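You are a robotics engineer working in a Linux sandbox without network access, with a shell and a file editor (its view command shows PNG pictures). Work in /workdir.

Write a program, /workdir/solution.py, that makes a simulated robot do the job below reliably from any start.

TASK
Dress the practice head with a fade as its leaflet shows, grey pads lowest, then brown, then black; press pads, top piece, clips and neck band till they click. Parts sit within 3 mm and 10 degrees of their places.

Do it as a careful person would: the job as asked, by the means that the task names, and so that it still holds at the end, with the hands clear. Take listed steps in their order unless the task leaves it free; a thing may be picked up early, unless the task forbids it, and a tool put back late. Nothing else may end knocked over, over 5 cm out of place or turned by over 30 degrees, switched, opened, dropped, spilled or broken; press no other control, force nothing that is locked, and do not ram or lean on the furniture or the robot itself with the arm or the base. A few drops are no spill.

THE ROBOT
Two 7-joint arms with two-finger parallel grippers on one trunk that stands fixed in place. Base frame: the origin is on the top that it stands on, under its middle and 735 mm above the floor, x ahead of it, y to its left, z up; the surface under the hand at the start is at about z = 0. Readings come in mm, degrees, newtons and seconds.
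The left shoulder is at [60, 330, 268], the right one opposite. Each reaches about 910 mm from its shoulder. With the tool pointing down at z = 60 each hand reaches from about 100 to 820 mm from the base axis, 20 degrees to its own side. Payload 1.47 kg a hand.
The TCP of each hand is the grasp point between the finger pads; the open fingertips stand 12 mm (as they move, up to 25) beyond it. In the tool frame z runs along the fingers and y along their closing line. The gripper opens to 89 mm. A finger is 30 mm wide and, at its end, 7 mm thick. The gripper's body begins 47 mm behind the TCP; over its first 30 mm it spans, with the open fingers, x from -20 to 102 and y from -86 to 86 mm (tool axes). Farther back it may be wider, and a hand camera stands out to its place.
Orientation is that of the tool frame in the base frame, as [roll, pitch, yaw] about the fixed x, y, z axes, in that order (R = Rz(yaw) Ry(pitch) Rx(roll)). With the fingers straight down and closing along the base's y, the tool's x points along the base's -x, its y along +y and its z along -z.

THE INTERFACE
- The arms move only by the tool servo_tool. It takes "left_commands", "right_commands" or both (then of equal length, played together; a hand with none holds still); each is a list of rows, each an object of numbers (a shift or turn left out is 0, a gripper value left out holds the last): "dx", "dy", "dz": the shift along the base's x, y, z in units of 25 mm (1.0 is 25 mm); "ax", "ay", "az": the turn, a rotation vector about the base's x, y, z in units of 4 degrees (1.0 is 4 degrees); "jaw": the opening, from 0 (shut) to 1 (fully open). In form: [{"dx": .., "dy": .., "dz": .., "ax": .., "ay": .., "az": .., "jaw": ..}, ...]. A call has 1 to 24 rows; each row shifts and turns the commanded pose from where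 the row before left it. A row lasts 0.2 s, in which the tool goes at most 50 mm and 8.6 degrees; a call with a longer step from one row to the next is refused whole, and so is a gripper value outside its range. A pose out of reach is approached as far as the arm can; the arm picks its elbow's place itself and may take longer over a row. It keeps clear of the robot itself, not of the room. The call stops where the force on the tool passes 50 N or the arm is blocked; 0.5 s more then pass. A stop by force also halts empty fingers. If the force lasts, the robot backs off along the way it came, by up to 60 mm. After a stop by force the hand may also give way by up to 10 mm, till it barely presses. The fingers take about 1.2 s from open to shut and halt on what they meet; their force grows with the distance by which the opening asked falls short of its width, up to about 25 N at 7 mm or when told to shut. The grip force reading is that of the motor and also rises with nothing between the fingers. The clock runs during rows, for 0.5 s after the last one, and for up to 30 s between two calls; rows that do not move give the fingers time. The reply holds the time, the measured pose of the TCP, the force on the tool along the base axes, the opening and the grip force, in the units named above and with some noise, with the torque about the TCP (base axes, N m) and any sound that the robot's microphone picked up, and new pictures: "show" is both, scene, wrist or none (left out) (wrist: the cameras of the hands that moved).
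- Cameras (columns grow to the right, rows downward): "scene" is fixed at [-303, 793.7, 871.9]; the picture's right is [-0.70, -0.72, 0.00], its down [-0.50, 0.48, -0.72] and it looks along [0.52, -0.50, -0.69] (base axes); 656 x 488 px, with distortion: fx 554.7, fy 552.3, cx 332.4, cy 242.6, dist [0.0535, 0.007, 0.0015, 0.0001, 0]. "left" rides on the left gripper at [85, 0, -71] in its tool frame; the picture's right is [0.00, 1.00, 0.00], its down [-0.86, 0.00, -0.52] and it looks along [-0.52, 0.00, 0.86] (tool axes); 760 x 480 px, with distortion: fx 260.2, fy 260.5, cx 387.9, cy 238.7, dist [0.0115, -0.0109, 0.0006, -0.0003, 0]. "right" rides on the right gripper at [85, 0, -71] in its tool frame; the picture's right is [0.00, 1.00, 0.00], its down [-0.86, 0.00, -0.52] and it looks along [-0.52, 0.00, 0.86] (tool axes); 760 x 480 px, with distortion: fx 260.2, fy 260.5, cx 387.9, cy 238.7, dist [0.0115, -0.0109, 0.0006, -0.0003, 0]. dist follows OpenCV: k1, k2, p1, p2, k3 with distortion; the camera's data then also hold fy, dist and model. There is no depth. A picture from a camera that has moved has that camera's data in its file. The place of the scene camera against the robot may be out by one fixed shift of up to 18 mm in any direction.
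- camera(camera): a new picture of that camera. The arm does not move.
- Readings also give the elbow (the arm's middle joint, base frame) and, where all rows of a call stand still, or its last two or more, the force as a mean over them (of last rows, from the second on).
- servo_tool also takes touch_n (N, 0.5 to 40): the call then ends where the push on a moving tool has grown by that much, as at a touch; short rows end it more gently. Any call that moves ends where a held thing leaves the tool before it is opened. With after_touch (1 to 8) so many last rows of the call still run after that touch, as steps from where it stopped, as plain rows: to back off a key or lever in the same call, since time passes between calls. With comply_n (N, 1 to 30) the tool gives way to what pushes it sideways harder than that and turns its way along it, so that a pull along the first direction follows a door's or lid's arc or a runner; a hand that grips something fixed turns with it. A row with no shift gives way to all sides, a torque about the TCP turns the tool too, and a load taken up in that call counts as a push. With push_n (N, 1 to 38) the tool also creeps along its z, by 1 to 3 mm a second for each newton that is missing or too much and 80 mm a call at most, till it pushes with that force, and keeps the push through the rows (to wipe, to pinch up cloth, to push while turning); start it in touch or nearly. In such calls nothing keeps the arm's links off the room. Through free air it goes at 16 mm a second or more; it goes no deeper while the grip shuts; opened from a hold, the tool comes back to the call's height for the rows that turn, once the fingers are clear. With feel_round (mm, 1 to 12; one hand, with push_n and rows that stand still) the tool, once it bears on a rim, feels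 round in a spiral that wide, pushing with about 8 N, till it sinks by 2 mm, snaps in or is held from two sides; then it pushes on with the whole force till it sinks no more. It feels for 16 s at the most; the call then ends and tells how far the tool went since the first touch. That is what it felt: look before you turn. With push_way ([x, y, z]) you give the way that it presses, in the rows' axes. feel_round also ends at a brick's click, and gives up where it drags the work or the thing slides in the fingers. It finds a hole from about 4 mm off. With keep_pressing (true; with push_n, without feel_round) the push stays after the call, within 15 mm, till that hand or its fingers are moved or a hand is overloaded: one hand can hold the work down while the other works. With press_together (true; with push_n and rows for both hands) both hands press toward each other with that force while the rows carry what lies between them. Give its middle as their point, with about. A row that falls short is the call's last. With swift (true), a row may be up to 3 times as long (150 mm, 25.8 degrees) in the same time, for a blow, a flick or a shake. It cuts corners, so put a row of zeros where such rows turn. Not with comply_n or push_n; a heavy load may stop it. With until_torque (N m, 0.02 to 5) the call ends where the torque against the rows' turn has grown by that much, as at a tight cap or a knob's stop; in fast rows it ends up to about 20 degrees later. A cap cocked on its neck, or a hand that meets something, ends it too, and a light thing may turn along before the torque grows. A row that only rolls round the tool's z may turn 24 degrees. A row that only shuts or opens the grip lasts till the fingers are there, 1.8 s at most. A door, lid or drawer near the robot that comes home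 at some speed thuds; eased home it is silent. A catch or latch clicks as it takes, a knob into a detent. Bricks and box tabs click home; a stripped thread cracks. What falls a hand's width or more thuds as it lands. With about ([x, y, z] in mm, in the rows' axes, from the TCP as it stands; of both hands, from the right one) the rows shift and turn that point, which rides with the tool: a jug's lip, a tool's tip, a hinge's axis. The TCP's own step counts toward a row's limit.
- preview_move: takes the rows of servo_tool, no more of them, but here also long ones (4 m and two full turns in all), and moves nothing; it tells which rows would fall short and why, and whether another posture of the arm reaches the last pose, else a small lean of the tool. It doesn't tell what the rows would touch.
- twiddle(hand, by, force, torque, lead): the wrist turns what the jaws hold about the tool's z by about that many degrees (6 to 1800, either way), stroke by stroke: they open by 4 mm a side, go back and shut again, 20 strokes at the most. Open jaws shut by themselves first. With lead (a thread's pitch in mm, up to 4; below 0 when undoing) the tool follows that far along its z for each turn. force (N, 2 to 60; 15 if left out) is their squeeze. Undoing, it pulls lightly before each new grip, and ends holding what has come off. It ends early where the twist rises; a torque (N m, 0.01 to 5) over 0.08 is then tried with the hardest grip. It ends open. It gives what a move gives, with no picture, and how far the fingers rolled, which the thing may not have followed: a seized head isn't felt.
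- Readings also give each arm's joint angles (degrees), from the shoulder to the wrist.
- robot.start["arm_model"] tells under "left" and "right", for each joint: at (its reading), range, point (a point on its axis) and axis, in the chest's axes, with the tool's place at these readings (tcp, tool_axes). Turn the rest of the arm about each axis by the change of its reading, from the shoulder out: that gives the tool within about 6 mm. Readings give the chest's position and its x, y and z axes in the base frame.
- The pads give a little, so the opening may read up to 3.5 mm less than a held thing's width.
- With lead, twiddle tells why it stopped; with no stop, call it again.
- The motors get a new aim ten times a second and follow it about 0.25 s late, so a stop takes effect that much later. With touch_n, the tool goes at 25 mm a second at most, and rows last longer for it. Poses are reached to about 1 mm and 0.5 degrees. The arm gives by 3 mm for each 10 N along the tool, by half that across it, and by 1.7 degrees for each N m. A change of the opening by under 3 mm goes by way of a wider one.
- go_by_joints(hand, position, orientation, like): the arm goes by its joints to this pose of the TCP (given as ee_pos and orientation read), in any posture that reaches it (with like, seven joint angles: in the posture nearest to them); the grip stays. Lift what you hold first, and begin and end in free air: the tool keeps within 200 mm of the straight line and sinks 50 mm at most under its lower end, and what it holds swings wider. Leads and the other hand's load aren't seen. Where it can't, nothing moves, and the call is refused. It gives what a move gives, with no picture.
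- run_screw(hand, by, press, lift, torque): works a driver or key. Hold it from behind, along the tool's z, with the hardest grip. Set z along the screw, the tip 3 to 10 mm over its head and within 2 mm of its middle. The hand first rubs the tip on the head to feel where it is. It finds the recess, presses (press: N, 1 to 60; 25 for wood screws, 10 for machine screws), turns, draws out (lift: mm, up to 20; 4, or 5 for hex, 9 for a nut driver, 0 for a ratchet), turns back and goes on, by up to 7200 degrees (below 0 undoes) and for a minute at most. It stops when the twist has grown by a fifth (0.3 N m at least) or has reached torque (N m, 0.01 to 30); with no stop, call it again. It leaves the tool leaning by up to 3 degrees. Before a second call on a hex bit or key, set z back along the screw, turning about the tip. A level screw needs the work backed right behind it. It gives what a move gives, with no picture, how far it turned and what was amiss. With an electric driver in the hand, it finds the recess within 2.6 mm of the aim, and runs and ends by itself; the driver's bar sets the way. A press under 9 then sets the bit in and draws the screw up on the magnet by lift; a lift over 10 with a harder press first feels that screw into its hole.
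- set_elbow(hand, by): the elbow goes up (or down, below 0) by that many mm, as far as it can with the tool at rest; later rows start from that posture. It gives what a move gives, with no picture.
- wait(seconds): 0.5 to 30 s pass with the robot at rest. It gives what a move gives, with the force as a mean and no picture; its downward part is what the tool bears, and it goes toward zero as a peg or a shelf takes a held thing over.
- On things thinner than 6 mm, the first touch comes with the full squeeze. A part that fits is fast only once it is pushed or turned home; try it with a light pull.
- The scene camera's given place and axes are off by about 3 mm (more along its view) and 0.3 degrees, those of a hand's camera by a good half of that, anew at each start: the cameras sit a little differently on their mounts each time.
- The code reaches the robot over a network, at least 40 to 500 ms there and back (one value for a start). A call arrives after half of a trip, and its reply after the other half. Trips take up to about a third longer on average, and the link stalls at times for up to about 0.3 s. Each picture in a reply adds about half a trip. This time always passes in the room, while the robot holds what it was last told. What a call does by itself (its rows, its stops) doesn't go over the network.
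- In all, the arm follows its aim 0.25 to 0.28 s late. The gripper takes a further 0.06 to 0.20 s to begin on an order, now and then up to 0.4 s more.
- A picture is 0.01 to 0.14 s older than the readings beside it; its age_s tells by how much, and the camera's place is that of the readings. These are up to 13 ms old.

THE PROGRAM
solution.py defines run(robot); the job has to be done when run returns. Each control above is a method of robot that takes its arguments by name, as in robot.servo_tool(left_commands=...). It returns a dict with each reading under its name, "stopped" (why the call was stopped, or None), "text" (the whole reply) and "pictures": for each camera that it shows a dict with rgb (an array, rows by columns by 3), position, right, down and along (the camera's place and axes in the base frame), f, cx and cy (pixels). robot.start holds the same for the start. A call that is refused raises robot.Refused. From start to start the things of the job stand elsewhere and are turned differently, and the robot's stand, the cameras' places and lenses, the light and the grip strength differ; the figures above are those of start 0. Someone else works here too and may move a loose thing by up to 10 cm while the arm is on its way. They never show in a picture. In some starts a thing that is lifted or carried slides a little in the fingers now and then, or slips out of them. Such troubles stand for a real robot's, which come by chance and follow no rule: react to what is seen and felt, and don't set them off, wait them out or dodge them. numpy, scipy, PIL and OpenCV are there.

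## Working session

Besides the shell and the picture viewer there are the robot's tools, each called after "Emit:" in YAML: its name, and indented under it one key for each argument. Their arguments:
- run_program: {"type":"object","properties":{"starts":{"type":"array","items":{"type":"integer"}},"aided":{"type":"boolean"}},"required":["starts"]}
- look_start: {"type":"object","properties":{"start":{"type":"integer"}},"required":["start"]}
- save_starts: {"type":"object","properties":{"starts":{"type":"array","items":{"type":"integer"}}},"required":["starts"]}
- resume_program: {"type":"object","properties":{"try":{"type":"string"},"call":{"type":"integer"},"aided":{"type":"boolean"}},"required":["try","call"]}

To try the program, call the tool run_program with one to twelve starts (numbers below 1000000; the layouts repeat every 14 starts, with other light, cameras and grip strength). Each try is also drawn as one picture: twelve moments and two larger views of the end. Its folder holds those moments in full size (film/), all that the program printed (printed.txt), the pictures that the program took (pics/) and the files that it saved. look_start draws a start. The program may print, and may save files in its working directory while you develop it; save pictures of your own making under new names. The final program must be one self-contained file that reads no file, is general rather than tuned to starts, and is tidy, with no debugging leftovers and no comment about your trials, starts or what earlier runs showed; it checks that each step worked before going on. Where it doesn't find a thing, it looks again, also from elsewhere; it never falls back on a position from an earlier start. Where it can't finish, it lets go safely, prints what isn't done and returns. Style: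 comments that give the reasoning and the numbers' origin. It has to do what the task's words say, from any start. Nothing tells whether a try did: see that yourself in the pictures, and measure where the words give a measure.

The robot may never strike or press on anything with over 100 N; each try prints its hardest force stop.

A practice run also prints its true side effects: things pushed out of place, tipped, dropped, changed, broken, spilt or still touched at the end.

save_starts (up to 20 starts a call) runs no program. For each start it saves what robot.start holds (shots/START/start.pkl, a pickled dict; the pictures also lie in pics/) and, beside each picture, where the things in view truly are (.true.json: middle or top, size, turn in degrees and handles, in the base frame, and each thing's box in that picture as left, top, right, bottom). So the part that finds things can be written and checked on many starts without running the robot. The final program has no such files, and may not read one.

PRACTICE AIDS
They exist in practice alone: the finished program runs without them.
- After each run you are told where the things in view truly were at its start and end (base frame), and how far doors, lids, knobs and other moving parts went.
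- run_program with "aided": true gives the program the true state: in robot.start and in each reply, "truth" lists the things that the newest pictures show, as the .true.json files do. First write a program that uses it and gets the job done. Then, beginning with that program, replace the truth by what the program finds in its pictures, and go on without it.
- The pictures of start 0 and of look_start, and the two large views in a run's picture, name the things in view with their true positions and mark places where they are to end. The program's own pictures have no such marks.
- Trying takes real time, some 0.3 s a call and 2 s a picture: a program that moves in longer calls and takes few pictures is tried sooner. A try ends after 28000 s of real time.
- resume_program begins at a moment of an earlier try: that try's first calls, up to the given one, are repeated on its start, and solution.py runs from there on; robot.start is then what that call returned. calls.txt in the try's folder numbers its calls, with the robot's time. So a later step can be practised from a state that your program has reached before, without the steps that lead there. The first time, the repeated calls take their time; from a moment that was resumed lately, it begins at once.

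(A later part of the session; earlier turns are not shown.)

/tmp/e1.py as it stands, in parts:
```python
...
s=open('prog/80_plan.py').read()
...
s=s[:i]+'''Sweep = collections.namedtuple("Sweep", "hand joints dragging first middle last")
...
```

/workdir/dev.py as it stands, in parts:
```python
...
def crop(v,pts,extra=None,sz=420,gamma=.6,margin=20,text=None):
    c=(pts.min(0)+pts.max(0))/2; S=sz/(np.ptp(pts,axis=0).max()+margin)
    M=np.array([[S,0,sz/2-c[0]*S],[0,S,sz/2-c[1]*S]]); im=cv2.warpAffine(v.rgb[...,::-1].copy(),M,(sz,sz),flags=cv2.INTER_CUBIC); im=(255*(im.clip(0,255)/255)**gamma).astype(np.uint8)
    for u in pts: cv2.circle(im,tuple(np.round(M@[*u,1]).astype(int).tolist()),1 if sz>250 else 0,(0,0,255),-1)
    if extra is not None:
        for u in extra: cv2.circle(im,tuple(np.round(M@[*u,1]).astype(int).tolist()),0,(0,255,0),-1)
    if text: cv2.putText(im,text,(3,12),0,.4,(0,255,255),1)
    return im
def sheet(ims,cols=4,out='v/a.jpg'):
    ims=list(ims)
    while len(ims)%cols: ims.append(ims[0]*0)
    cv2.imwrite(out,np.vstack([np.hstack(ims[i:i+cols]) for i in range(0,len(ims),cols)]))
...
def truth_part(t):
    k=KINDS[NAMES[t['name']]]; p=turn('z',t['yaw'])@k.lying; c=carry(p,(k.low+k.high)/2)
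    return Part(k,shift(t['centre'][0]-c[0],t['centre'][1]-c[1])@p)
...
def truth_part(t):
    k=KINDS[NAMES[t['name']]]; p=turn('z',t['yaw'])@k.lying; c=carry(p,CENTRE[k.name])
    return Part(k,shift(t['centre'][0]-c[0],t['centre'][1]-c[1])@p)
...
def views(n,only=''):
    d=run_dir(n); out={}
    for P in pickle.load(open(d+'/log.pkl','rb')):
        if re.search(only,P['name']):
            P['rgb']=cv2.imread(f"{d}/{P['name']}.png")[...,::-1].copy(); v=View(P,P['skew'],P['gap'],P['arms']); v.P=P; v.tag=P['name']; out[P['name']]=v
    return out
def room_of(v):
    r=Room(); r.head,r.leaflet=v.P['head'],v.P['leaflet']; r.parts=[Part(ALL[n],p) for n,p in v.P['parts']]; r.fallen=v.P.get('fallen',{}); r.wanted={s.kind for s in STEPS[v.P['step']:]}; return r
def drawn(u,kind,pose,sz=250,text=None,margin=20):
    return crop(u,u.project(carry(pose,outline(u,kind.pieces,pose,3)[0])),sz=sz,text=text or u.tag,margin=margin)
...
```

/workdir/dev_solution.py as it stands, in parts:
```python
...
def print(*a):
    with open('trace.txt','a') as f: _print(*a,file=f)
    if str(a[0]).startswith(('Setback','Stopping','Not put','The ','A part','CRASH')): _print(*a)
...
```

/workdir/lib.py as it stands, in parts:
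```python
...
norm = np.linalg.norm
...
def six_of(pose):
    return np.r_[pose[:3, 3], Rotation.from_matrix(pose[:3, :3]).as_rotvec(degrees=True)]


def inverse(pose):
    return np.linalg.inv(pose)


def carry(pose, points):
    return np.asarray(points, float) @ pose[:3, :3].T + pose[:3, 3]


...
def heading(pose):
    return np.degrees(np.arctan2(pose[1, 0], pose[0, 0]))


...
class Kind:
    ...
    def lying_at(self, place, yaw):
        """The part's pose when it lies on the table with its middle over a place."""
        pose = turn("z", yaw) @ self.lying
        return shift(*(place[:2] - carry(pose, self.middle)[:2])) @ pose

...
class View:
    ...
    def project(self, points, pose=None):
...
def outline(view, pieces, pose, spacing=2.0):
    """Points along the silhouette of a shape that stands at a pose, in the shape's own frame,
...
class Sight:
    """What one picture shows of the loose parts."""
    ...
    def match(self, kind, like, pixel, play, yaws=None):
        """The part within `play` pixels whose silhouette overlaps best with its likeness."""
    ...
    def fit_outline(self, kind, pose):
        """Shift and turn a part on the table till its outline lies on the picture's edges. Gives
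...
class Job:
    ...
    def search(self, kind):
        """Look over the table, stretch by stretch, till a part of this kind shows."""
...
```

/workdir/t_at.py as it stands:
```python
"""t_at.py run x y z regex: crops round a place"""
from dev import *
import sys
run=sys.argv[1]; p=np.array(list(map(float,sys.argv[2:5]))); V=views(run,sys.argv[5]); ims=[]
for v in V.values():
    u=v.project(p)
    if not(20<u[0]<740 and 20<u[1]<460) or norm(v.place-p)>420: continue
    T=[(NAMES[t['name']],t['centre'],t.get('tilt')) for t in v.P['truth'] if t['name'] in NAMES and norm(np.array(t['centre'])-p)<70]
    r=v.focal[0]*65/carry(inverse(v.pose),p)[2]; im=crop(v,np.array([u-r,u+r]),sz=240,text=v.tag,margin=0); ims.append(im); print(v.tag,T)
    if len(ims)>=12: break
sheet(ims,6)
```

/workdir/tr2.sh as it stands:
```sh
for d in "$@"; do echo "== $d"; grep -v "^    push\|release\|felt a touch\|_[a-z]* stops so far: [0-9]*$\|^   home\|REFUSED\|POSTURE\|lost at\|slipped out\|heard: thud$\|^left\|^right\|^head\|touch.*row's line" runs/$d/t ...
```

Emit:
run_program:
  starts: [42,43,44,45,46,47,48,49,50,51,54,55]
  aided: true

```text
start 42: the program ran to its end; ended at 934 s after 483 calls; force stops 0; side effects: none; picture: runs/030_start42/film.png
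truly, at the start (base frame, mm): stubble pad middle [248.0, 390.0, 7.0], turned 170.0 degrees; stubble pad middle [187.0, 598.0, 7.0], turned -143.0 degrees; stubble pad middle [451.0, -235.0, 7.0], turned -28.0 degrees; short hair pad middle [271.0, 250.0, 10.0], turned 158.0 degrees; short hair pad middle [364.0, 538.0, 10.0], turned 25.0 degrees; short hair pad middle [373.0, -22.0, 10.0], turned -154.0 degrees; long hair pad middle [135.0, 475.0, 11.0], turned -55.0 degrees; long hair pad middle [335.0, 421.0, 11.0], turned -106.0 degrees; long hair pad middle [122.0, -56.0, 11.0], turned -84.0 degrees; top hair piece middle [493.0, 365.0, 24.0], turned -105.0 degrees; orange claw clip middle [351.0, -125.0, 15.0], turned 6.0 degrees; pink claw clip middle [214.0, 34.0, 15.0], turned -72.0 degrees; neck band middle [256.0, -229.0, 28.0], turned 18.0 degrees
truly, at the end (base frame, mm): stubble pad middle [312.0, 195.0, 178.0], turned -106.0 degrees; stubble pad middle [312.0, 95.0, 178.0], turned -74.0 degrees; stubble pad middle [305.0, 145.0, 194.0], turned -90.0 degrees; short hair pad middle [348.0, 88.0, 203.0], turned -72.0 degrees; short hair pad middle [348.0, 202.0, 203.0], turned 74.0 degrees; short hair pad middle [340.0, 145.0, 221.0], turned -90.0 degrees; long hair pad middle [392.0, 93.0, 213.0], turned -74.0 degrees; long hair pad middle [392.0, 197.0, 213.0], turned -106.0 degrees; long hair pad middle [386.0, 145.0, 230.0], turned -90.0 degrees; top hair piece middle [450.0, 145.0, 192.0], turned -90.0 degrees; orange claw clip middle [458.0, 165.0, 227.0], turned 90.0 degrees; pink claw clip middle [458.0, 125.0, 227.0], turned -90.0 degrees; neck band middle [266.0, 145.0, 117.0], turned -90.0 degrees
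Setback: the brown pad has slid too deep into the fingers.
Setback: the brown pad slipped out of the fingers.
Setback: the top piece slipped out of the fingers.
Setback: the top piece slipped out of the fingers.
The head is dressed.

start 43: the program ran to its end; ended at 775 s after 430 calls; force stops 0; side effects: none; picture: runs/030_start43/film.png
truly, at the start (base frame, mm): stubble pad middle [77.0, 528.0, 7.0], turned -11.0 degrees; stubble pad middle [28.0, 636.0, 7.0], turned -161.0 degrees; stubble pad middle [402.0, 238.0, 7.0], turned -172.0 degrees; short hair pad middle [413.0, 845.0, 10.0], turned 95.0 degrees; short hair pad middle [254.0, 595.0, 10.0], turned 118.0 degrees; short hair pad middle [319.0, 323.0, 10.0], turned 17.0 degrees; long hair pad middle [256.0, 833.0, 11.0], turned -66.0 degrees; long hair pad middle [342.0, 700.0, 11.0], turned -124.0 degrees; long hair pad middle [292.0, 137.0, 11.0], turned -99.0 degrees; top hair piece middle [472.0, 556.0, 24.0], turned -81.0 degrees; orange claw clip middle [428.0, 314.0, 15.0], turned 116.0 degrees; pink claw clip middle [408.0, 163.0, 15.0], turned 35.0 degrees; neck band middle [132.0, 158.0, 28.0], turned 147.0 degrees; practice head leaflet middle [581.0, 112.0, 133.0], turned -93.0 degrees; clipper motor middle [340.0, -177.0, 9.0], turned -98.0 degrees
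truly, at the end (base frame, mm): stubble pad middle [305.0, 445.0, 194.0], turned -90.0 degrees; stubble pad middle [311.0, 495.0, 178.0], turned -106.0 degrees; stubble pad middle [311.0, 395.0, 178.0], turned -74.0 degrees; short hair pad middle [347.0, 502.0, 203.0], turned -106.0 degrees; short hair pad middle [340.0, 445.0, 221.0], turned 91.0 degrees; short hair pad middle [347.0, 388.0, 203.0], turned -73.0 degrees; long hair pad middle [385.0, 445.0, 230.0], turned -88.0 degrees; long hair pad middle [392.0, 497.0, 213.0], turned -106.0 degrees; long hair pad middle [392.0, 394.0, 213.0], turned -72.0 degrees; top hair piece middle [450.0, 445.0, 192.0], turned -90.0 degrees; orange claw clip middle [458.0, 465.0, 227.0], turned 90.0 degrees; pink claw clip middle [457.0, 425.0, 227.0], turned -90.0 degrees; neck band middle [265.0, 445.0, 117.0], turned -89.0 degrees
Setback: the fingers didn't get hold of the brown pad.
Setback: the black pad slipped out of the fingers.
The head is dressed.

start 44: the program ran to its end; ended at 854 s after 433 calls; force stops 0; side effects: none; picture: runs/030_start44/film.png
truly, at the start (base frame, mm): stubble pad middle [85.0, 159.0, 7.0], turned 25.0 degrees; stubble pad middle [388.0, 425.0, 7.0], turned -44.0 degrees; stubble pad middle [411.0, -175.0, 7.0], turned -101.0 degrees; short hair pad middle [112.0, 470.0, 10.0], turned 63.0 degrees; short hair pad middle [230.0, 154.0, 10.0], turned -83.0 degrees; short hair pad middle [140.0, 23.0, 10.0], turned -76.0 degrees; long hair pad middle [268.0, 335.0, 11.0], turned -82.0 degrees; long hair pad middle [319.0, 167.0, 11.0], turned -101.0 degrees; long hair pad middle [167.0, -196.0, 11.0], turned -89.0 degrees; top hair piece middle [458.0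, 232.0, 24.0], turned -86.0 degrees; orange claw clip middle [502.0, 107.0, 15.0], turned 158.0 degrees; pink claw clip middle [372.0, -72.0, 15.0], turned -48.0 degrees; neck band middle [440.0, -287.0, 28.0], turned -50.0 degrees
truly, at the end (base frame, mm): stubble pad middle [312.0, 95.0, 178.0], turned -106.0 degrees; stubble pad middle [312.0, -5.0, 178.0], turned -74.0 degrees; stubble pad middle [305.0, 45.0, 194.0], turned -90.0 degrees; short hair pad middle [340.0, 45.0, 221.0], turned 90.0 degrees; short hair pad middle [348.0, 102.0, 203.0], turned -107.0 degrees; short hair pad middle [348.0, -12.0, 203.0], turned 107.0 degrees; long hair pad middle [386.0, 45.0, 230.0], turned -90.0 degrees; long hair pad middle [392.0, -7.0, 213.0], turned -74.0 degrees; long hair pad middle [392.0, 97.0, 213.0], turned -106.0 degrees; top hair piece middle [450.0, 45.0, 192.0], turned -90.0 degrees; orange claw clip middle [458.0, 65.0, 227.0], turned -90.0 degrees; pink claw clip middle [458.0, 25.0, 227.0], turned -90.0 degrees; neck band middle [266.0, 45.0, 117.0], turned 90.0 degrees
The head is dressed.

start 45: the program ran to its end; ended at 774 s after 430 calls; force stops 0; side effects: none; picture: runs/030_start45/film.png
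truly, at the start (base frame, mm): stubble pad middle [144.0, 168.0, 7.0], turned 84.0 degrees; stubble pad middle [483.0, 368.0, 7.0], turned 179.0 degrees; stubble pad middle [414.0, -115.0, 7.0], turned 0.0 degrees; short hair pad middle [273.0, 245.0, 10.0], turned -75.0 degrees; short hair pad middle [378.0, 178.0, 10.0], turned -111.0 degrees; short hair pad middle [194.0, -104.0, 10.0], turned 91.0 degrees; long hair pad middle [329.0, 377.0, 11.0], turned -65.0 degrees; long hair pad middle [396.0, 276.0, 11.0], turned -76.0 degrees; long hair pad middle [279.0, -289.0, 11.0], turned -78.0 degrees; top hair piece middle [529.0, 225.0, 24.0], turned -72.0 degrees; orange claw clip middle [374.0, -309.0, 15.0], turned 84.0 degrees; pink claw clip middle [305.0, -371.0, 15.0], turned 102.0 degrees; neck band middle [554.0, 83.0, 28.0], turned -32.0 degrees
truly, at the end (base frame, mm): stubble pad middle [305.0, -5.0, 194.0], turned -90.0 degrees; stubble pad middle [312.0, 45.0, 178.0], turned -106.0 degrees; stubble pad middle [312.0, -55.0, 178.0], turned -74.0 degrees; short hair pad middle [348.0, 52.0, 203.0], turned -106.0 degrees; short hair pad middle [348.0, -62.0, 203.0], turned 107.0 degrees; short hair pad middle [340.0, -5.0, 221.0], turned 90.0 degrees; long hair pad middle [392.0, -56.0, 213.0], turned -74.0 degrees; long hair pad middle [392.0, 47.0, 213.0], turned -107.0 degrees; long hair pad middle [386.0, -5.0, 230.0], turned -90.0 degrees; top hair piece middle [450.0, -5.0, 192.0], turned -89.0 degrees; orange claw clip middle [458.0, 15.0, 227.0], turned 90.0 degrees; pink claw clip middle [458.0, -25.0, 227.0], turned -89.0 degrees; neck band middle [266.0, -5.0, 117.0], turned 90.0 degrees
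The head is dressed.

start 46: the program ran to its end; ended at 930 s after 306 calls; force stops 0; side effects: none; picture: runs/030_start46/film.png
truly, at the start (base frame, mm): stubble pad middle [357.0, 202.0, 7.0], turned 10.0 degrees; stubble pad middle [544.0, -67.0, 7.0], turned -140.0 degrees; stubble pad middle [35.0, -179.0, 7.0], turned 49.0 degrees; short hair pad middle [26.0, 104.0, 10.0], turned -142.0 degrees; short hair pad middle [251.0, 85.0, 10.0], turned 61.0 degrees; short hair pad middle [214.0, -273.0, 10.0], turned -62.0 degrees; long hair pad middle [194.0, 276.0, 11.0], turned -100.0 degrees; long hair pad middle [357.0, 38.0, 11.0], turned -129.0 degrees; long hair pad middle [170.0, -378.0, 11.0], turned -97.0 degrees; top hair piece middle [487.0, 136.0, 24.0], turned -92.0 degrees; orange claw clip middle [468.0, -59.0, 15.0], turned 170.0 degrees; pink claw clip middle [251.0, -414.0, 15.0], turned -61.0 degrees; neck band middle [338.0, -256.0, 28.0], turned -51.0 degrees
truly, at the end (base frame, mm): stubble pad middle [262.0, -55.0, 178.0], turned -106.0 degrees; stubble pad middle [255.0, -105.0, 194.0], turned -90.0 degrees; stubble pad middle [31.0, -251.0, 7.0], turned 57.0 degrees; short hair pad middle [26.0, 104.0, 10.0], turned -142.0 degrees; short hair pad middle [251.0, 85.0, 10.0], turned 61.0 degrees; short hair pad middle [214.0, -273.0, 10.0], turned -62.0 degrees; long hair pad middle [357.0, 38.0, 11.0], turned -129.0 degrees; long hair pad middle [170.0, -378.0, 11.0], turned -97.0 degrees; orange claw clip middle [468.0, -59.0, 15.0], turned 170.0 degrees; pink claw clip middle [251.0, -414.0, 15.0], turned -61.0 degrees; neck band middle [338.0, -256.0, 28.0], turned -51.0 degrees
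Setback: the fingers didn't get hold of the grey pad.
Setback: the grey pad didn't show clearly where it was expected.
Setback: no hand can get at the grey pad.
Setback: the right arm found no way.
Setback: the right arm found no way.
Setback: the grey pad didn't show clearly where it was expected.
Setback: the right arm found no way.
Setback: the fingers didn't get hold of the grey pad.
Setback: the left arm found no way.
Setback: the right arm found no way.
Setback: the fingers didn't get hold of the grey pad.
Setback: the fingers didn't get hold of the grey pad.
Setback: the right arm found no way.
Setback: the right arm found no way.
Setback: the right arm found no way.
Setback: the right arm found no way.
Setback: the right arm found no way.
Setback: the right arm found no way.
Setback: the right arm found no way.
Setback: the fingers didn't get hold of the grey pad.
Setback: no hand can get at the grey pad.
Stopping: too many setbacks.
Not put on: grey pad, brown pad, brown pad, brown pad, black pad, black pad, black pad, top piece, orange clip, pink clip, neck band.

start 47: the program ran to its end; ended at 912 s after 436 calls; force stops 0; side effects: none; picture: runs/030_start47/film.png
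truly, at the start (base frame, mm): stubble pad middle [160.0, -283.0, 7.0], turned -157.0 degrees; stubble pad middle [467.0, 173.0, 7.0], turned -76.0 degrees; stubble pad middle [119.0, -113.0, 7.0], turned 107.0 degrees; short hair pad middle [88.0, 94.0, 10.0], turned 145.0 degrees; short hair pad middle [282.0, 67.0, 10.0], turned 158.0 degrees; short hair pad middle [330.0, -543.0, 10.0], turned -55.0 degrees; long hair pad middle [241.0, 231.0, 11.0], turned -74.0 degrees; long hair pad middle [370.0, 110.0, 11.0], turned -79.0 degrees; long hair pad middle [354.0, -426.0, 11.0], turned -65.0 degrees; top hair piece middle [578.0, -29.0, 24.0], turned -92.0 degrees; orange claw clip middle [256.0, -473.0, 15.0], turned 132.0 degrees; pink claw clip middle [337.0, -265.0, 15.0], turned 129.0 degrees; neck band middle [149.0, -519.0, 28.0], turned 127.0 degrees
truly, at the end (base frame, mm): stubble pad middle [312.0, -205.0, 178.0], turned -73.0 degrees; stubble pad middle [312.0, -105.0, 178.0], turned -107.0 degrees; stubble pad middle [305.0, -155.0, 194.0], turned -90.0 degrees; short hair pad middle [348.0, -212.0, 203.0], turned -74.0 degrees; short hair pad middle [348.0, -98.0, 203.0], turned 73.0 degrees; short hair pad middle [340.0, -155.0, 221.0], turned 89.0 degrees; long hair pad middle [386.0, -155.0, 230.0], turned -89.0 degrees; long hair pad middle [392.0, -103.0, 213.0], turned -105.0 degrees; long hair pad middle [392.0, -207.0, 213.0], turned -73.0 degrees; top hair piece middle [450.0, -155.0, 192.0], turned -90.0 degrees; orange claw clip middle [458.0, -135.0, 227.0], turned -90.0 degrees; pink claw clip middle [458.0, -175.0, 227.0], turned -90.0 degrees; neck band middle [266.0, -155.0, 117.0], turned 90.0 degrees
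The head is dressed.

start 48: the program ran to its end; ended at 731 s after 395 calls; force stops 0; side effects: none; picture: runs/030_start48/film.png
truly, at the start (base frame, mm): stubble pad middle [163.0, 438.0, 7.0], turned -118.0 degrees; stubble pad middle [294.0, 410.0, 7.0], turned 72.0 degrees; stubble pad middle [392.0, -309.0, 7.0], turned -164.0 degrees; short hair pad middle [71.0, 171.0, 10.0], turned 47.0 degrees; short hair pad middle [548.0, 26.0, 10.0], turned -65.0 degrees; short hair pad middle [430.0, -191.0, 10.0], turned 23.0 degrees; long hair pad middle [271.0, 292.0, 11.0], turned -64.0 degrees; long hair pad middle [380.0, 239.0, 11.0], turned -68.0 degrees; long hair pad middle [258.0, -169.0, 11.0], turned -109.0 degrees; top hair piece middle [510.0, 278.0, 24.0], turned -99.0 degrees; orange claw clip middle [225.0, -380.0, 15.0], turned 46.0 degrees; pink claw clip middle [183.0, -255.0, 15.0], turned -70.0 degrees; neck band middle [250.0, -69.0, 28.0], turned 165.0 degrees
truly, at the end (base frame, mm): stubble pad middle [312.0, -5.0, 178.0], turned -74.0 degrees; stubble pad middle [312.0, 95.0, 178.0], turned -106.0 degrees; stubble pad middle [305.0, 45.0, 194.0], turned -90.0 degrees; short hair pad middle [340.0, 45.0, 221.0], turned -90.0 degrees; short hair pad middle [348.0, -12.0, 203.0], turned 106.0 degrees; short hair pad middle [348.0, 102.0, 203.0], turned -105.0 degrees; long hair pad middle [392.0, -7.0, 213.0], turned -73.0 degrees; long hair pad middle [392.0, 97.0, 213.0], turned -105.0 degrees; long hair pad middle [386.0, 45.0, 230.0], turned -91.0 degrees; top hair piece middle [450.0, 45.0, 192.0], turned -90.0 degrees; orange claw clip middle [458.0, 65.0, 227.0], turned -90.0 degrees; pink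 claw clip middle [458.0, 25.0, 227.0], turned 90.0 degrees; neck band middle [266.0, 45.0, 117.0], turned -90.0 degrees
The head is dressed.

start 49: the program ran to its end; ended at 1117 s after 600 calls; force stops 0; side effects: none; picture: runs/030_start49/film.png
truly, at the start (base frame, mm): stubble pad middle [350.0, -33.0, 7.0], turned 141.0 degrees; stubble pad middle [274.0, 86.0, 7.0], turned -130.0 degrees; stubble pad middle [412.0, -438.0, 7.0], turned 72.0 degrees; short hair pad middle [100.0, 16.0, 10.0], turned -1.0 degrees; short hair pad middle [564.0, -174.0, 10.0], turned 27.0 degrees; short hair pad middle [205.0, -315.0, 10.0], turned 30.0 degrees; long hair pad middle [240.0, 225.0, 11.0], turned -106.0 degrees; long hair pad middle [377.0, 73.0, 11.0], turned -103.0 degrees; long hair pad middle [222.0, -417.0, 11.0], turned -112.0 degrees; top hair piece middle [483.0, -39.0, 24.0], turned -92.0 degrees; orange claw clip middle [218.0, -498.0, 15.0], turned -41.0 degrees; pink claw clip middle [318.0, -495.0, 15.0], turned 93.0 degrees; neck band middle [363.0, -353.0, 28.0], turned -7.0 degrees
truly, at the end (base frame, mm): stubble pad middle [313.0, -206.0, 181.0], turned 109.0 degrees; stubble pad middle [312.0, -105.0, 178.0], turned -106.0 degrees; stubble pad middle [305.0, -155.0, 194.0], turned -93.0 degrees; short hair pad middle [348.0, -98.0, 203.0], turned 74.0 degrees; short hair pad middle [348.0, -212.0, 203.0], turned 111.0 degrees; short hair pad middle [340.0, -155.0, 221.0], turned 90.0 degrees; long hair pad middle [386.0, -155.0, 230.0], turned -90.0 degrees; long hair pad middle [392.0, -103.0, 213.0], turned -106.0 degrees; long hair pad middle [392.0, -206.0, 213.0], turned -74.0 degrees; top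 hair piece middle [450.0, -155.0, 192.0], turned -90.0 degrees; orange claw clip middle [458.0, -135.0, 227.0], turned -90.0 degrees; pink claw clip middle [458.0, -175.0, 227.0], turned -90.0 degrees; neck band middle [266.0, -155.0, 117.0], turned 90.0 degrees
Setback: the grey pad didn't show clearly where it was expected.
Setback: the fingers didn't get hold of the brown pad.
Setback: the brown pad didn't show clearly where it was expected.
A part popped, and none snapped when all were pressed again: one may be loose.
The head is dressed.

start 50: the program ran to its end; ended at 965 s after 478 calls; force stops 0; side effects: none; picture: runs/030_start50/film.png
truly, at the start (base frame, mm): stubble pad middle [154.0, 46.0, 7.0], turned 153.0 degrees; stubble pad middle [401.0, 378.0, 7.0], turned -163.0 degrees; stubble pad middle [325.0, -454.0, 7.0], turned -23.0 degrees; short hair pad middle [117.0, 213.0, 10.0], turned -151.0 degrees; short hair pad middle [358.0, 65.0, 10.0], turned -110.0 degrees; short hair pad middle [285.0, -310.0, 10.0], turned 155.0 degrees; long hair pad middle [278.0, 217.0, 11.0], turned -80.0 degrees; long hair pad middle [360.0, 201.0, 11.0], turned -90.0 degrees; long hair pad middle [197.0, -196.0, 11.0], turned -58.0 degrees; top hair piece middle [488.0, 196.0, 24.0], turned -56.0 degrees; orange claw clip middle [435.0, -400.0, 15.0], turned -147.0 degrees; pink claw clip middle [75.0, -224.0, 15.0], turned 134.0 degrees; neck band middle [319.0, -194.0, 28.0], turned 168.0 degrees
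truly, at the end (base frame, mm): stubble pad middle [312.0, -5.0, 178.0], turned -107.0 degrees; stubble pad middle [305.0, -55.0, 194.0], turned -90.0 degrees; stubble pad middle [312.0, -105.0, 178.0], turned -73.0 degrees; short hair pad middle [340.0, -55.0, 221.0], turned -91.0 degrees; short hair pad middle [348.0, -112.0, 203.0], turned -74.0 degrees; short hair pad middle [348.0, 2.0, 203.0], turned -106.0 degrees; long hair pad middle [392.0, -3.0, 213.0], turned -106.0 degrees; long hair pad middle [392.0, -107.0, 213.0], turned -76.0 degrees; long hair pad middle [386.0, -55.0, 230.0], turned -90.0 degrees; top hair piece middle [450.0, -55.0, 192.0], turned -90.0 degrees; orange claw clip middle [458.0, -35.0, 227.0], turned -91.0 degrees; pink claw clip middle [458.0, -75.0, 227.0], turned -90.0 degrees; neck band middle [266.0, -55.0, 117.0], turned 90.0 degrees
Setback: the grey pad slipped out of the fingers.
Setback: the pink clip is no longer where it was.
Setback: the neck band slipped out of the fingers.
The head is dressed.

start 51: the program ran to its end; ended at 843 s after 451 calls; force stops 0; side effects: none; picture: runs/030_start51/film.png
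truly, at the start (base frame, mm): stubble pad middle [224.0, 391.0, 7.0], turned -32.0 degrees; stubble pad middle [368.0, 364.0, 7.0], turned -36.0 degrees; stubble pad middle [565.0, 95.0, 7.0], turned 167.0 degrees; short hair pad middle [73.0, 188.0, 10.0], turned -107.0 degrees; short hair pad middle [310.0, 110.0, 10.0], turned -57.0 degrees; short hair pad middle [220.0, -99.0, 10.0], turned 161.0 degrees; long hair pad middle [235.0, 238.0, 11.0], turned -88.0 degrees; long hair pad middle [335.0, 266.0, 11.0], turned -70.0 degrees; long hair pad middle [376.0, -148.0, 11.0], turned -44.0 degrees; top hair piece middle [483.0, 223.0, 24.0], turned -104.0 degrees; orange claw clip middle [461.0, 108.0, 15.0], turned -111.0 degrees; pink claw clip middle [537.0, 16.0, 15.0], turned 141.0 degrees; neck band middle [330.0, -436.0, 28.0], turned 136.0 degrees
truly, at the end (base frame, mm): stubble pad middle [312.0, 45.0, 178.0], turned -107.0 degrees; stubble pad middle [312.0, -55.0, 178.0], turned -74.0 degrees; stubble pad middle [305.0, -5.0, 194.0], turned -90.0 degrees; short hair pad middle [348.0, 52.0, 203.0], turned -106.0 degrees; short hair pad middle [348.0, -62.0, 203.0], turned 105.0 degrees; short hair pad middle [340.0, -5.0, 221.0], turned 89.0 degrees; long hair pad middle [386.0, -5.0, 230.0], turned -89.0 degrees; long hair pad middle [392.0, 47.0, 213.0], turned -106.0 degrees; long hair pad middle [392.0, -56.0, 213.0], turned -73.0 degrees; top hair piece middle [450.0, -5.0, 192.0], turned -90.0 degrees; orange claw clip middle [458.0, 15.0, 227.0], turned 90.0 degrees; pink claw clip middle [458.0, -25.0, 227.0], turned -90.0 degrees; neck band middle [266.0, -5.0, 117.0], turned -91.0 degrees
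The head is dressed.

start 54: the program ran to its end; ended at 1003 s after 419 calls; force stops 0; side effects: head nape0 is still touched; picture: runs/030_start54/film.png
truly, at the start (base frame, mm): stubble pad middle [79.0, 235.0, 7.0], turned 53.0 degrees; stubble pad middle [435.0, 352.0, 7.0], turned 32.0 degrees; stubble pad middle [209.0, 111.0, 7.0], turned -19.0 degrees; short hair pad middle [352.0, 179.0, 10.0], turned -116.0 degrees; short hair pad middle [606.0, 9.0, 10.0], turned 166.0 degrees; short hair pad middle [116.0, -100.0, 10.0], turned -63.0 degrees; long hair pad middle [278.0, 297.0, 11.0], turned -99.0 degrees; long hair pad middle [309.0, 72.0, 11.0], turned -121.0 degrees; long hair pad middle [219.0, -310.0, 11.0], turned -49.0 degrees; top hair piece middle [504.0, 208.0, 24.0], turned -83.0 degrees; orange claw clip middle [393.0, -349.0, 15.0], turned -171.0 degrees; pink claw clip middle [150.0, -199.0, 15.0], turned -111.0 degrees; neck band middle [342.0, -303.0, 28.0], turned 87.0 degrees
truly, at the end (base frame, mm): stubble pad middle [64.0, 12.0, 22.0], turned 112.0 degrees; stubble pad middle [305.0, -55.0, 194.0], turned -90.0 degrees; stubble pad middle [312.0, -5.0, 178.0], turned -107.0 degrees; short hair pad middle [352.0, 179.0, 10.0], turned -116.0 degrees; short hair pad middle [606.0, 9.0, 10.0], turned 166.0 degrees; short hair pad middle [116.0, -100.0, 10.0], turned -63.0 degrees; long hair pad middle [278.0, 297.0, 11.0], turned -99.0 degrees; long hair pad middle [309.0, 72.0, 11.0], turned -121.0 degrees; long hair pad middle [219.0, -310.0, 11.0], turned -49.0 degrees; top hair piece middle [504.0, 208.0, 24.0], turned -83.0 degrees; orange claw clip middle [393.0, -349.0, 15.0], turned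 -171.0 degrees; pink claw clip middle [150.0, -199.0, 15.0], turned -111.0 degrees; neck band middle [342.0, -303.0, 28.0], turned 87.0 degrees
Setback: the grey pad slipped out of the fingers.
Setback: no hand can get at the grey pad.
Setback: the grey pad didn't show clearly where it was expected.
Setback: no hand can get at the grey pad.
Setback: no grey pad is to be seen.
Setback: the grey pad didn't show clearly where it was expected.
Setback: no hand can get at the grey pad.
Setback: the grey pad didn't show clearly where it was expected.
Setback: no hand can get at the grey pad.
Setback: the grey pad didn't show clearly where it was expected.
Setback: no hand can get at the grey pad.
Setback: no hand can get at the grey pad.
Setback: the grey pad didn't show clearly where it was expected.
Setback: the grey pad didn't show clearly where it was expected.
Setback: no hand can get at the grey pad.
Setback: the grey pad didn't show clearly where it was expected.
Setback: the grey pad didn't show clearly where it was expected.
Setback: the grey pad didn't show clearly where it was expected.
Setback: no hand can get at the grey pad.
Setback: the grey pad didn't show clearly where it was expected.
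Setback: no hand can get at the grey pad.
Stopping: too many setbacks.
Not put on: grey pad, brown pad, brown pad, brown pad, black pad, black pad, black pad, top piece, orange clip, pink clip, neck band.

start 55: the program ran to its end; ended at 1073 s after 627 calls; force stops 0; side effects: none; picture: runs/030_start55/film.png
truly, at the start (base frame, mm): stubble pad middle [161.0, 236.0, 7.0], turned 70.0 degrees; stubble pad middle [301.0, 441.0, 7.0], turned -6.0 degrees; stubble pad middle [158.0, -60.0, 7.0], turned -129.0 degrees; short hair pad middle [52.0, 204.0, 10.0], turned 144.0 degrees; short hair pad middle [274.0, 182.0, 10.0], turned 65.0 degrees; short hair pad middle [373.0, -309.0, 10.0], turned 146.0 degrees; long hair pad middle [236.0, 325.0, 11.0], turned -83.0 degrees; long hair pad middle [366.0, 188.0, 11.0], turned -101.0 degrees; long hair pad middle [253.0, -198.0, 11.0], turned -96.0 degrees; top hair piece middle [484.0, 217.0, 24.0], turned -80.0 degrees; orange claw clip middle [111.0, -198.0, 15.0], turned 39.0 degrees; pink claw clip middle [194.0, -282.0, 15.0], turned -18.0 degrees; neck band middle [334.0, -104.0, 28.0], turned -71.0 degrees
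truly, at the end (base frame, mm): stubble pad middle [312.0, -5.0, 178.0], turned -74.0 degrees; stubble pad middle [312.0, 95.0, 178.0], turned -106.0 degrees; stubble pad middle [305.0, 45.0, 194.0], turned -90.0 degrees; short hair pad middle [348.0, -12.0, 203.0], turned -75.0 degrees; short hair pad middle [348.0, 102.0, 203.0], turned -106.0 degrees; short hair pad middle [340.0, 45.0, 221.0], turned -90.0 degrees; long hair pad middle [392.0, -6.0, 213.0], turned -73.0 degrees; long hair pad middle [386.0, 45.0, 230.0], turned -89.0 degrees; top hair piece middle [450.0, 45.0, 192.0], turned -90.0 degrees; orange claw clip middle [458.0, 65.0, 227.0], turned 90.0 degrees; pink claw clip middle [458.0, 25.0, 227.0], turned 90.0 degrees; neck band middle [266.0, 45.0, 117.0], turned -90.0 degrees
Setback: the grey pad slipped out of the fingers.
Setback: the right arm found no way.
Setback: the black pad slipped out of the fingers.
Setback: the black pad didn't show clearly where it was expected.
Setback: the black pad didn't show clearly where it was expected.
Setback: the black pad didn't show clearly where it was expected.
Setback: the black pad didn't show clearly where it was expected.
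Setback: the black pad didn't show clearly where it was expected.
Setback: the black pad didn't show clearly where it was expected.
Setback: the black pad didn't show clearly where it was expected.
The head is dressed.
```

```bash
cd /workdir; sh tr2.sh 030_start49 | head -42; sh tr2.sh 030_start46 | sed -n 8,70p | cut -c1-120; grep -h "lost at" runs/030*/trace.txt
```

```text
== 030_start49
 seen grey [274.2 85.3 7.6] -130 ov 0.89 fit 0.81 lead 0.24 moved 3 0 ERR [0.4 0.4] 0 027_measure
grey right direct w 43 lean 0 merit -12 [274.2 85.3 7.6] #27
 haul (-11, -8, 7)
 seen grey [ 411.9 -438.1 7.6] 72 ov 0.87 fit 0.80 lead 0.22 moved 4 6 ERR [-0.1 -0.2] -0 050_measure
grey right direct w 43 lean 24 merit -35 [ 411.9 -438.1 7.6] #50
 haul (-20, -13, 12)
 seen grey [354.3 -36.4 7.6] -37 ov 0.81 fit 0.53 lead 0.05 moved 6 178 ERR [ 5.5 -0.3] -178 076_measure
!the grey pad didn't show clearly where it was expected.
 seen grey [353.9 -36.9 7.6] -37 ov 0.82 fit 0.44 lead 0.06 moved 1 0 ERR [ 5.4 -1. ] -178 079_measure
grey right direct w 43 lean -36 merit -91 [353.9 -36.9 7.6] #79
 haul (-56, -46, 10)
 # 101 servo_tool the right tool went since the first touch: [8.1, -2.1, -3.5] | stopped in row 3 (right hand): it sank and bears 
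 feel p=[7. 4. 0.2] F=[0. 0.1 1.4] gap=42.5
 # 112 servo_tool heard: snap, pop
 # 115 servo_tool stopped in row 3 (right hand): the held thing left the tool; the commanded pose is now the measured one
 # 131 servo_tool stopped in row 3 (right hand): the held thing left the tool; the commanded pose is now the measured one
 seen brown [99.6 16. 9.9] -1 ov 0.91 fit 0.63 lead 1.00 moved 3 0 ERR [-0.4 0. ] 0 155_measure
brown right direct w 47 lean -12 merit -32 [99.6 16. 9.9] #155
 gap 0.3 47
 short 1.6280579355608324e-14 gap 0.3
!the fingers didn't get hold of the brown pad.
brown left direct w 47 lean -12 merit -45 [99.6 16. 9.9] #164
!the brown pad didn't show clearly where it was expected.
 seen brown [164.7 68.3 9.9] 2 ov 0.91 fit 0.59 lead 1.00 moved 2 0 ERR [0.7 0.2] 0 181_measure
brown right direct w 47 lean 0 merit -9 [164.7 68.3 9.9] #181
 haul (-9, -4, 8)
 seen brown [ 206.1 -316.3 9.9] 30 ov 0.87 fit 0.84 lead 1.00 moved 3 0 ERR [ 0.3 -1.7] 0 210_measure
brown left direct w 47 lean -12 merit -52 [ 206.1 -316.3 9.9] #210
 haul (-15, -4, 8)
 seen brown [ 564. -174.6 9.9] 27 ov 0.90 fit 0.49 lead 1.00 moved 2 2 ERR [-0.3 -0.5] -0 243_measure
brown right RELAY w 63 lean -12 merit -28 [ 564. -174.6 9.9] #243
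 aside -15.0
 haul None
 seen brown [219.9 40.4 9.9] 91 ov 0.87 fit 0.54 lead 1.00 moved 0 1 ERR [0.4 0. ] -179 265_measure
brown right direct w 47 lean -12 merit -40 [219.9 40.4 9.9] #265
 haul (-21, -12, 11)
 # 288 servo_tool heard: pop
 # 317 servo_tool heard: pop
 # 318 servo_tool heard: pop | stopped in row 3 (right hand): the held thing left the tool; the commanded pose is now the measured
 # 353 servo_tool stopped in row 3 (left hand): the held thing left the tool; the commanded pose is now the measured one
 # 375 servo_tool stopped in row 3 (right hand): the held thing left the tool; the commanded pose is now the measured one
 haul (-25, -13, 17)
 seen grey [ 37. -179.2 7.6] 48 ov 0.87 fit 0.83 lead 0.29 moved 4 1 ERR [ 1.2 -1.8] -1 104_measure
grey left RELAY w 43 lean -12 merit -10 [ 37. -179.2 7.6] #104
 gap 0.1 43
 short 2.847716647714797e-14 gap 0.1
!the fingers didn't get hold of the grey pad.
grey left RELAY w 58 lean -12 merit -20 [ 37. -179.2 7.6] #115
!the grey pad didn't show clearly where it was expected.
!no hand can get at the grey pad.
 seen grey [ 32.8 -252.2 7.6] 59 ov 0.78 fit 0.69 lead 0.20 moved 1 3 ERR [-0.1 -2.4] 2 139_measure
 seen grey [ 32.2 -253.8 7.6] 51 ov 0.74 fit 0.61 lead 0.20 moved 1 9 ERR [-1.4 -3. ] -6 152_measure
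grey left RELAY w 58 lean -30 merit -79 [ 32.2 -253.8 7.6] #152
 NO ROUTE [[19.0, -50.0, 115.0, 134.0, 23.0, 94.0, 143.0], [-115.0, -20.0, 0.0, 115.0, 0.0, 85.0, 0.0]]
!the right arm found no way.
grey left RELAY w 58 lean -30 merit -79 [ 32.2 -253.8 7.6] #152
 NO ROUTE [[19.0, -50.0, 115.0, 134.0, 23.0, 94.0, 143.0], [-115.0, -20.0, 0.0, 115.0, 0.0, 85.0, 0.0]]
!the right arm found no way.
grey left RELAY w 58 lean -30 merit -79 [ 32.2 -253.8 7.6] #152
 SHOVE grey [ 32.2 -253.8 7.6]
 # 160 servo_tool right hand out of reach, approached as far as the arm can: row 4 (row 4: the arm would meet the robot'
 shoved True [-53.1 50.1 -3.3] [-22.2 61.1 0. ] None
grey left RELAY w 58 lean 0 merit -21 [ -20.8 -203.7 7.6] #162
!the grey pad didn't show clearly where it was expected.
grey right RELAY w 58 lean 54 merit -111 [ 36. -255.1 7.6] #169
 NO ROUTE [[-114.0, -20.0, -0.0, 115.0, -0.0, 85.0, 0.0], [26.0, -79.0, 94.0, 141.0, 42.0, 109.0, 120.0]]
!the right arm found no way.
 seen grey [ 31.9 -251.5 7.6] 57 ov 0.75 fit 0.85 lead 0.22 moved 5 1 ERR [ 0.1 -1.3] -0 178_measure
grey left RELAY w 58 lean -30 merit -74 [ 31.9 -251.5 7.6] #178
 # 186 servo_tool left hand out of reach, approached as far as the arm can: row 3 (row 3: the arm would meet the robot's
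 short 38.99319698423329 gap 88.8
!the fingers didn't get hold of the grey pad.
grey left RELAY w 58 lean 54 merit -96 [ 31.9 -251.5 7.6] #188
!the left arm found no way.
grey left RELAY w 58 lean 54 merit -96 [ 31.9 -251.5 7.6] #215
 SHOVE grey [ 31.9 -251.5 7.6]
 NO ROUTE [[-114.0, -20.0, -0.0, 115.0, -0.0, 85.0, 0.0], [56.0, 44.0, 89.0, 146.0, 151.0, -66.0, -124.0]]
!the right arm found no way.
 seen grey [ 31.7 -251.9 7.6] 56 ov 0.76 fit 0.84 lead 0.21 moved 0 0 ERR [-0.4 -1.3] -1 228_measure
grey left RELAY w 58 lean 54 merit -87 [ 31.7 -251.9 7.6] #228
 # 239 servo_tool left hand out of reach, approached as far as the arm can: row 6 (row 6: the arm would meet the robot's
 short 27.209667602264883 gap 79.9
!the fingers didn't get hold of the grey pad.
 seen grey [ 31.7 -251.9 7.6] 57 ov 0.78 fit 0.82 lead 0.34 moved 0 1 ERR [-0.4 -1.3] -0 251_measure
grey right RELAY w 58 lean -30 merit -96 [ 31.7 -251.9 7.6] #251
 # 260 servo_tool right hand out of reach, approached as far as the arm can: row 3 (row 3: the arm would meet the robot'
 short 40.68510949775282 gap 88.7
!the fingers didn't get hold of the grey pad.
grey left RELAY w 58 lean 54 merit -110 [ 31.7 -251.9 7.6] #262
 SHOVE grey [ 31.7 -251.9 7.6]
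 NO ROUTE [[43.0, 42.0, 91.0, 150.0, 147.0, -68.0, -135.0], [-115.0, -20.0, 0.0, 115.0, 0.0, 85.0, 0.0]]
!the right arm found no way.
grey left RELAY w 58 lean 54 merit -110 [ 31.7 -251.9 7.6] #263
 NO ROUTE [[43.0, 42.0, 91.0, 150.0, 147.0, -68.0, -135.0], [-115.0, -20.0, 0.0, 115.0, 0.0, 85.0, 0.0]]
!the right arm found no way.
grey left RELAY w 58 lean 54 merit -110 [ 31.7 -251.9 7.6] #263
 NO ROUTE [[43.0, 42.0, 91.0, 150.0, 147.0, -68.0, -135.0], [-115.0, -20.0, 0.0, 115.0, 0.0, 85.0, 0.0]]
!the right arm found no way.
grey left RELAY w 58 lean 54 merit -110 [ 31.7 -251.9 7.6] #263
 SHOVE grey [ 31.7 -251.9 7.6]
 NO ROUTE [[43.0, 42.0, 91.0, 150.0, 147.0, -68.0, -135.0], [-115.0, -20.0, 0.0, 115.0, 0.0, 85.0, 0.0]]
!the right arm found no way.
grey left RELAY w 58 lean 54 merit -110 [ 31.7 -251.9 7.6] #264
 NO ROUTE [[43.0, 42.0, 91.0, 150.0, 147.0, -68.0, -135.0], [-115.0, -20.0, 0.0, 115.0, 0.0, 85.0, 0.0]]
  lost at [253.5 -51.4  86.2] 0.2 t 437.1
  lost at [444.7 375.5 143.6] 0.0 t 728.0
  lost at [481.5 304.4 108.6] 0.0 t 757.2
  lost at [260.8 834.3 128.1] 0.2 t 432.9
  lost at [ 295.2 -356.2   97.5] 0.0 t 197.2
  lost at [ 240.9 -177.1  136.6] 0.0 t 887.2
  lost at [149.2 129.9 173.2] 16.9 t 220.0
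  lost at [155.6 -57.7 116.6] 0.0 t 126.1
  lost at [ 392.1 -277.5   88.4] 0.0 t 561.0
```

```bash
cd /workdir && sh tr2.sh 030_start54 | sed -n 8,60p | cut -c1-120 | grep -v '^!'; python t_at.py 30.54 64 12 22 'measure'
```

```text
 seen grey [ 78.1 235.6 7.6] 54 ov 0.86 fit 0.81 lead 0.35 moved 1 1 ERR [-0.1 0.9] 1 082_measure
grey right RELAY w 58 lean -36 merit -67 [ 78.1 235.6 7.6] #82
 gap 55.5 58
 aside -21.0
 haul (-15, 0, 19)
 # 91 go_by_joints heard: thud | stopped (right hand): the held thing left the tool; the commanded pose is now the measu
 seen grey/over [54.6 7.8 7.9] 101 ov 0.70 fit 0.41 lead 0.04 moved 36 30 ERR [-4.7 8.2] 5 163_measure
 SHOVE grey [44.9 23. 7.6]
 shoved True [50.9 58.5 -5.3] [41.8 49.8 0. ] None
grey left direct w 43 lean -36 merit -67 [95.8 81.5 7.6] #256
 SHOVE grey [53. 11.2 7.6]
 shoved True [47.3 54.9 -9.8] [41.8 49.8 0. ] None
grey right RELAY w 58 lean -24 merit -23 [100.3 66.1 7.6] #276
 SHOVE grey [53.1 4.9 7.6]
 shoved True [73.5 12.4 -6.4] [64. 11.3 0. ] None
grey left direct w 43 lean 36 merit -77 [126.5 17.3 7.6] #305
 SHOVE grey [53.2 12.1 7.6]
 shoved True [ 48.4 55.3 -10.5] [41.8 49.8 0. ] None
grey right RELAY w 58 lean -24 merit -23 [101.6 67.4 7.6] #322
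 seen grey/over [47.6 15.9 7.9] -166 ov 0.52 fit 0.52 lead 0.02 moved 13 80 ERR [14. -7.7] 83 338_measure
grey left RELAY w 58 lean 66 merit -93 [55.6 9.1 7.6] #342
 SHOVE grey [55.6 9.1 7.6]
 shoved True [70.9 13.1 -6.8] [64. 11.3 0. ] None
grey right direct w 43 lean 36 merit -179 [126.5 22.2 7.6] #348
 seen grey/over [54.4 11.7 7.9] -72 ov 0.68 fit 0.45 lead 0.06 moved 7 176 ERR [-2.4 -8.5] 179 359_measure
grey/over left RELAY w 58 lean 66 merit -92 [54.4 11.7 7.9] #359
grey left RELAY w 58 lean 60 merit -86 [59. 3. 7.6] #369
 SHOVE grey [59. 3. 7.6]
 shoved True [71.4 13.7 -7.9] [64. 11.3 0. ] None
grey right direct w 43 lean -24 merit -99 [130.4 16.7 7.6] #375
grey left RELAY w 58 lean 66 merit -91 [53.6 13.6 7.6] #393
 SHOVE grey [53.6 13.6 7.6]
 shoved True [ 46.8 54.6 -11. ] [41.8 49.8 0. ] None
grey right direct w 43 lean 12 merit -137 [100.4 68.2 7.6] #400
030_measure []
163_measure [('grey', [62.0, 14.0, 22.0], 113)]
263_measure [('grey', [62.0, 14.0, 22.0], 114)]
285_measure [('grey', [62.0, 15.0, 22.0], 115)]
308_measure [('grey', [62.0, 13.0, 22.0], 116)]
330_measure [('grey', [63.0, 12.0, 22.0], 116)]
338_measure [('grey', [63.0, 12.0, 22.0], 116)]
356_measure [('grey', [63.0, 12.0, 22.0], 117)]
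359_measure [('grey', [63.0, 12.0, 22.0], 117)]
365_measure [('grey', [63.0, 12.0, 22.0], 117)]
382_measure [('grey', [63.0, 13.0, 22.0], 118)]
408_measure [('grey', [64.0, 12.0, 22.0], 119)]
```

View /workdir/v/a.jpg

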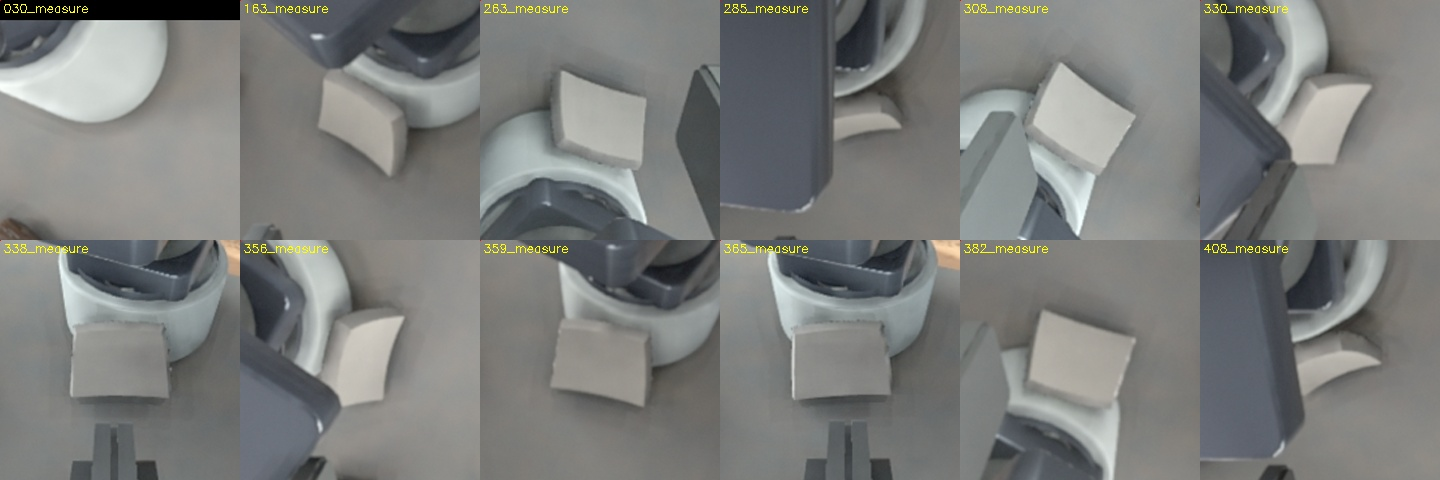

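```bash
cd /workdir && cat runs/02[5-9]*/trace.txt runs/030*/trace.txt | python -c "
import sys,re,numpy as np
R={}
for l in sys.stdin:
    m=re.search(r'seen (grey|black|top) .* ov (\S+) fit (\S+) lead (\S+) .*ERR \[\s*(\S+)\s+(\S+)\s*\] (\S+)',l)
    if m: R.setdefault(m[1],[]).append(list(map(float,m.groups()[1:])))
for k,a in R.items():
    a=np.array(a); ok=abs(a[:,5])<15; rev=abs(a[:,5])>165
    print(k,len(a),'ok leads',np.sort(a[ok,2])[:25],np.percentile(a[ok,2],[25,50]),'\n rev',a[rev][:,:3].tolist())
"; python t_at.py 30.49 350 -33 7 '^0[7-9]' | head -12
```

```text
grey 213 ok leads [0.   0.03 0.04 0.05 0.05 0.09 0.1  0.1  0.11 0.12 0.12 0.13 0.14 0.14
 0.14 0.15 0.15 0.16 0.16 0.17 0.17 0.17 0.19 0.19 0.19] [0.23 0.25] 
 rev [[0.76, 0.47, 0.02], [0.76, 0.44, 0.02], [0.75, 0.51, 0.03], [0.84, 0.45, 0.05], [0.83, 0.53, 0.0], [0.81, 0.53, 0.05], [0.82, 0.44, 0.06]]
black 201 ok leads [0.02 0.02 0.02 0.04 0.04 0.04 0.05 0.06 0.07 0.07 0.07 0.08 0.08 0.09
 0.09 0.1  0.1  0.1  0.1  0.1  0.11 0.11 0.11 0.11 0.11] [0.14 0.17] 
 rev [[0.59, 0.19, 0.01], [0.54, 0.33, 0.07], [0.31, 0.12, 0.02]]
top 49 ok leads [0.07 0.09 0.12 0.15 0.15 0.15 0.17 0.17 0.17 0.18 0.2  0.2  0.2  0.21
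 0.21 0.22 0.22 0.23 0.24 0.25 0.25 0.25 0.25 0.26 0.26] [0.2  0.26] 
 rev []
076_measure [('grey', [350.0, -33.0, 7.0], 1)]
079_measure [('grey', [350.0, -33.0, 7.0], 1)]
084_pick_up [('grey', [350.0, -33.0, 7.0], 1)]
087_pick_up [('grey', [348.0, -34.0, 7.0], 2)]
```

View /workdir/v/a.jpg

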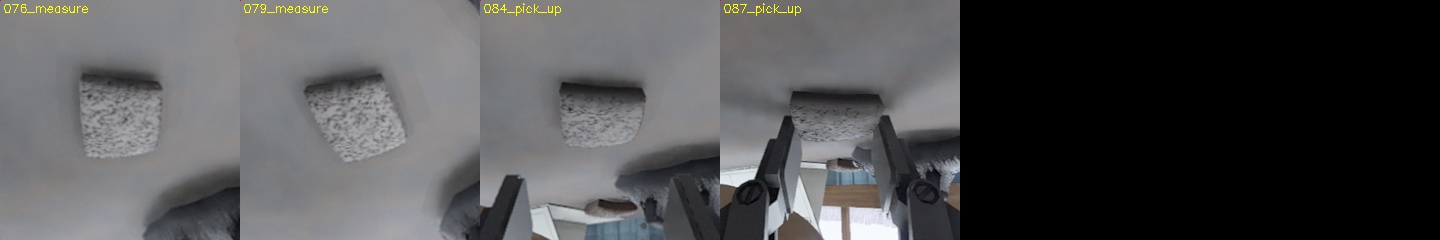

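```bash
cd /workdir && cat > t_r.py <<'E'
from dev import *
ims=[]
for run,rx in (('30.49','^07[69]'),('29.7','^08[47]')):
  for v in views(run,rx).values():
    r=room_of(v); s=Sight(v,r); t=min((truth_part(t) for t in v.P['truth'] if t['name']=='stubble pad'),key=lambda p:norm(p.place-[350,-33,7]))
    k=t.kind; m=s.match(k,s.likeness['grey'],v.project(t.place),30); print(v.tag,m.place-t.place,heading(m.pose)-heading(t.pose),m.overlap)
    for p0 in (t.pose,k.lying_at(m.place,heading(m.pose)),k.lying_at(m.place,heading(m.pose)+180)):
        p,f=s.fit_outline(k,p0); ims.append(drawn(v,k,p,sz=330,text='%.2f %s'%(f,six_of(inverse(t.pose)@p)[[0,1,5]].round()),margin=30))
    u=v.project(carry(t.pose,outline(v,k.pieces,t.pose,3)[0])); v.rgb=np.dstack([s.likeness['grey']*255]*3).astype(np.float32); ims.append(crop(v,u,sz=330,margin=30))
sheet(ims[:12],4)
E
python t_r.py
```

```text
076_measure [ 5.24 -4.11  0.  ] 3.0 0.8036126494407654
079_measure [ 6.58 -4.88  0.  ] 3.0 0.8149551153182983
084_measure [ 4.9  -3.59  0.  ] 3.0 0.8293642401695251
087_measure [-0.67 -2.22  0.  ] 3.0 0.89356929063797
```

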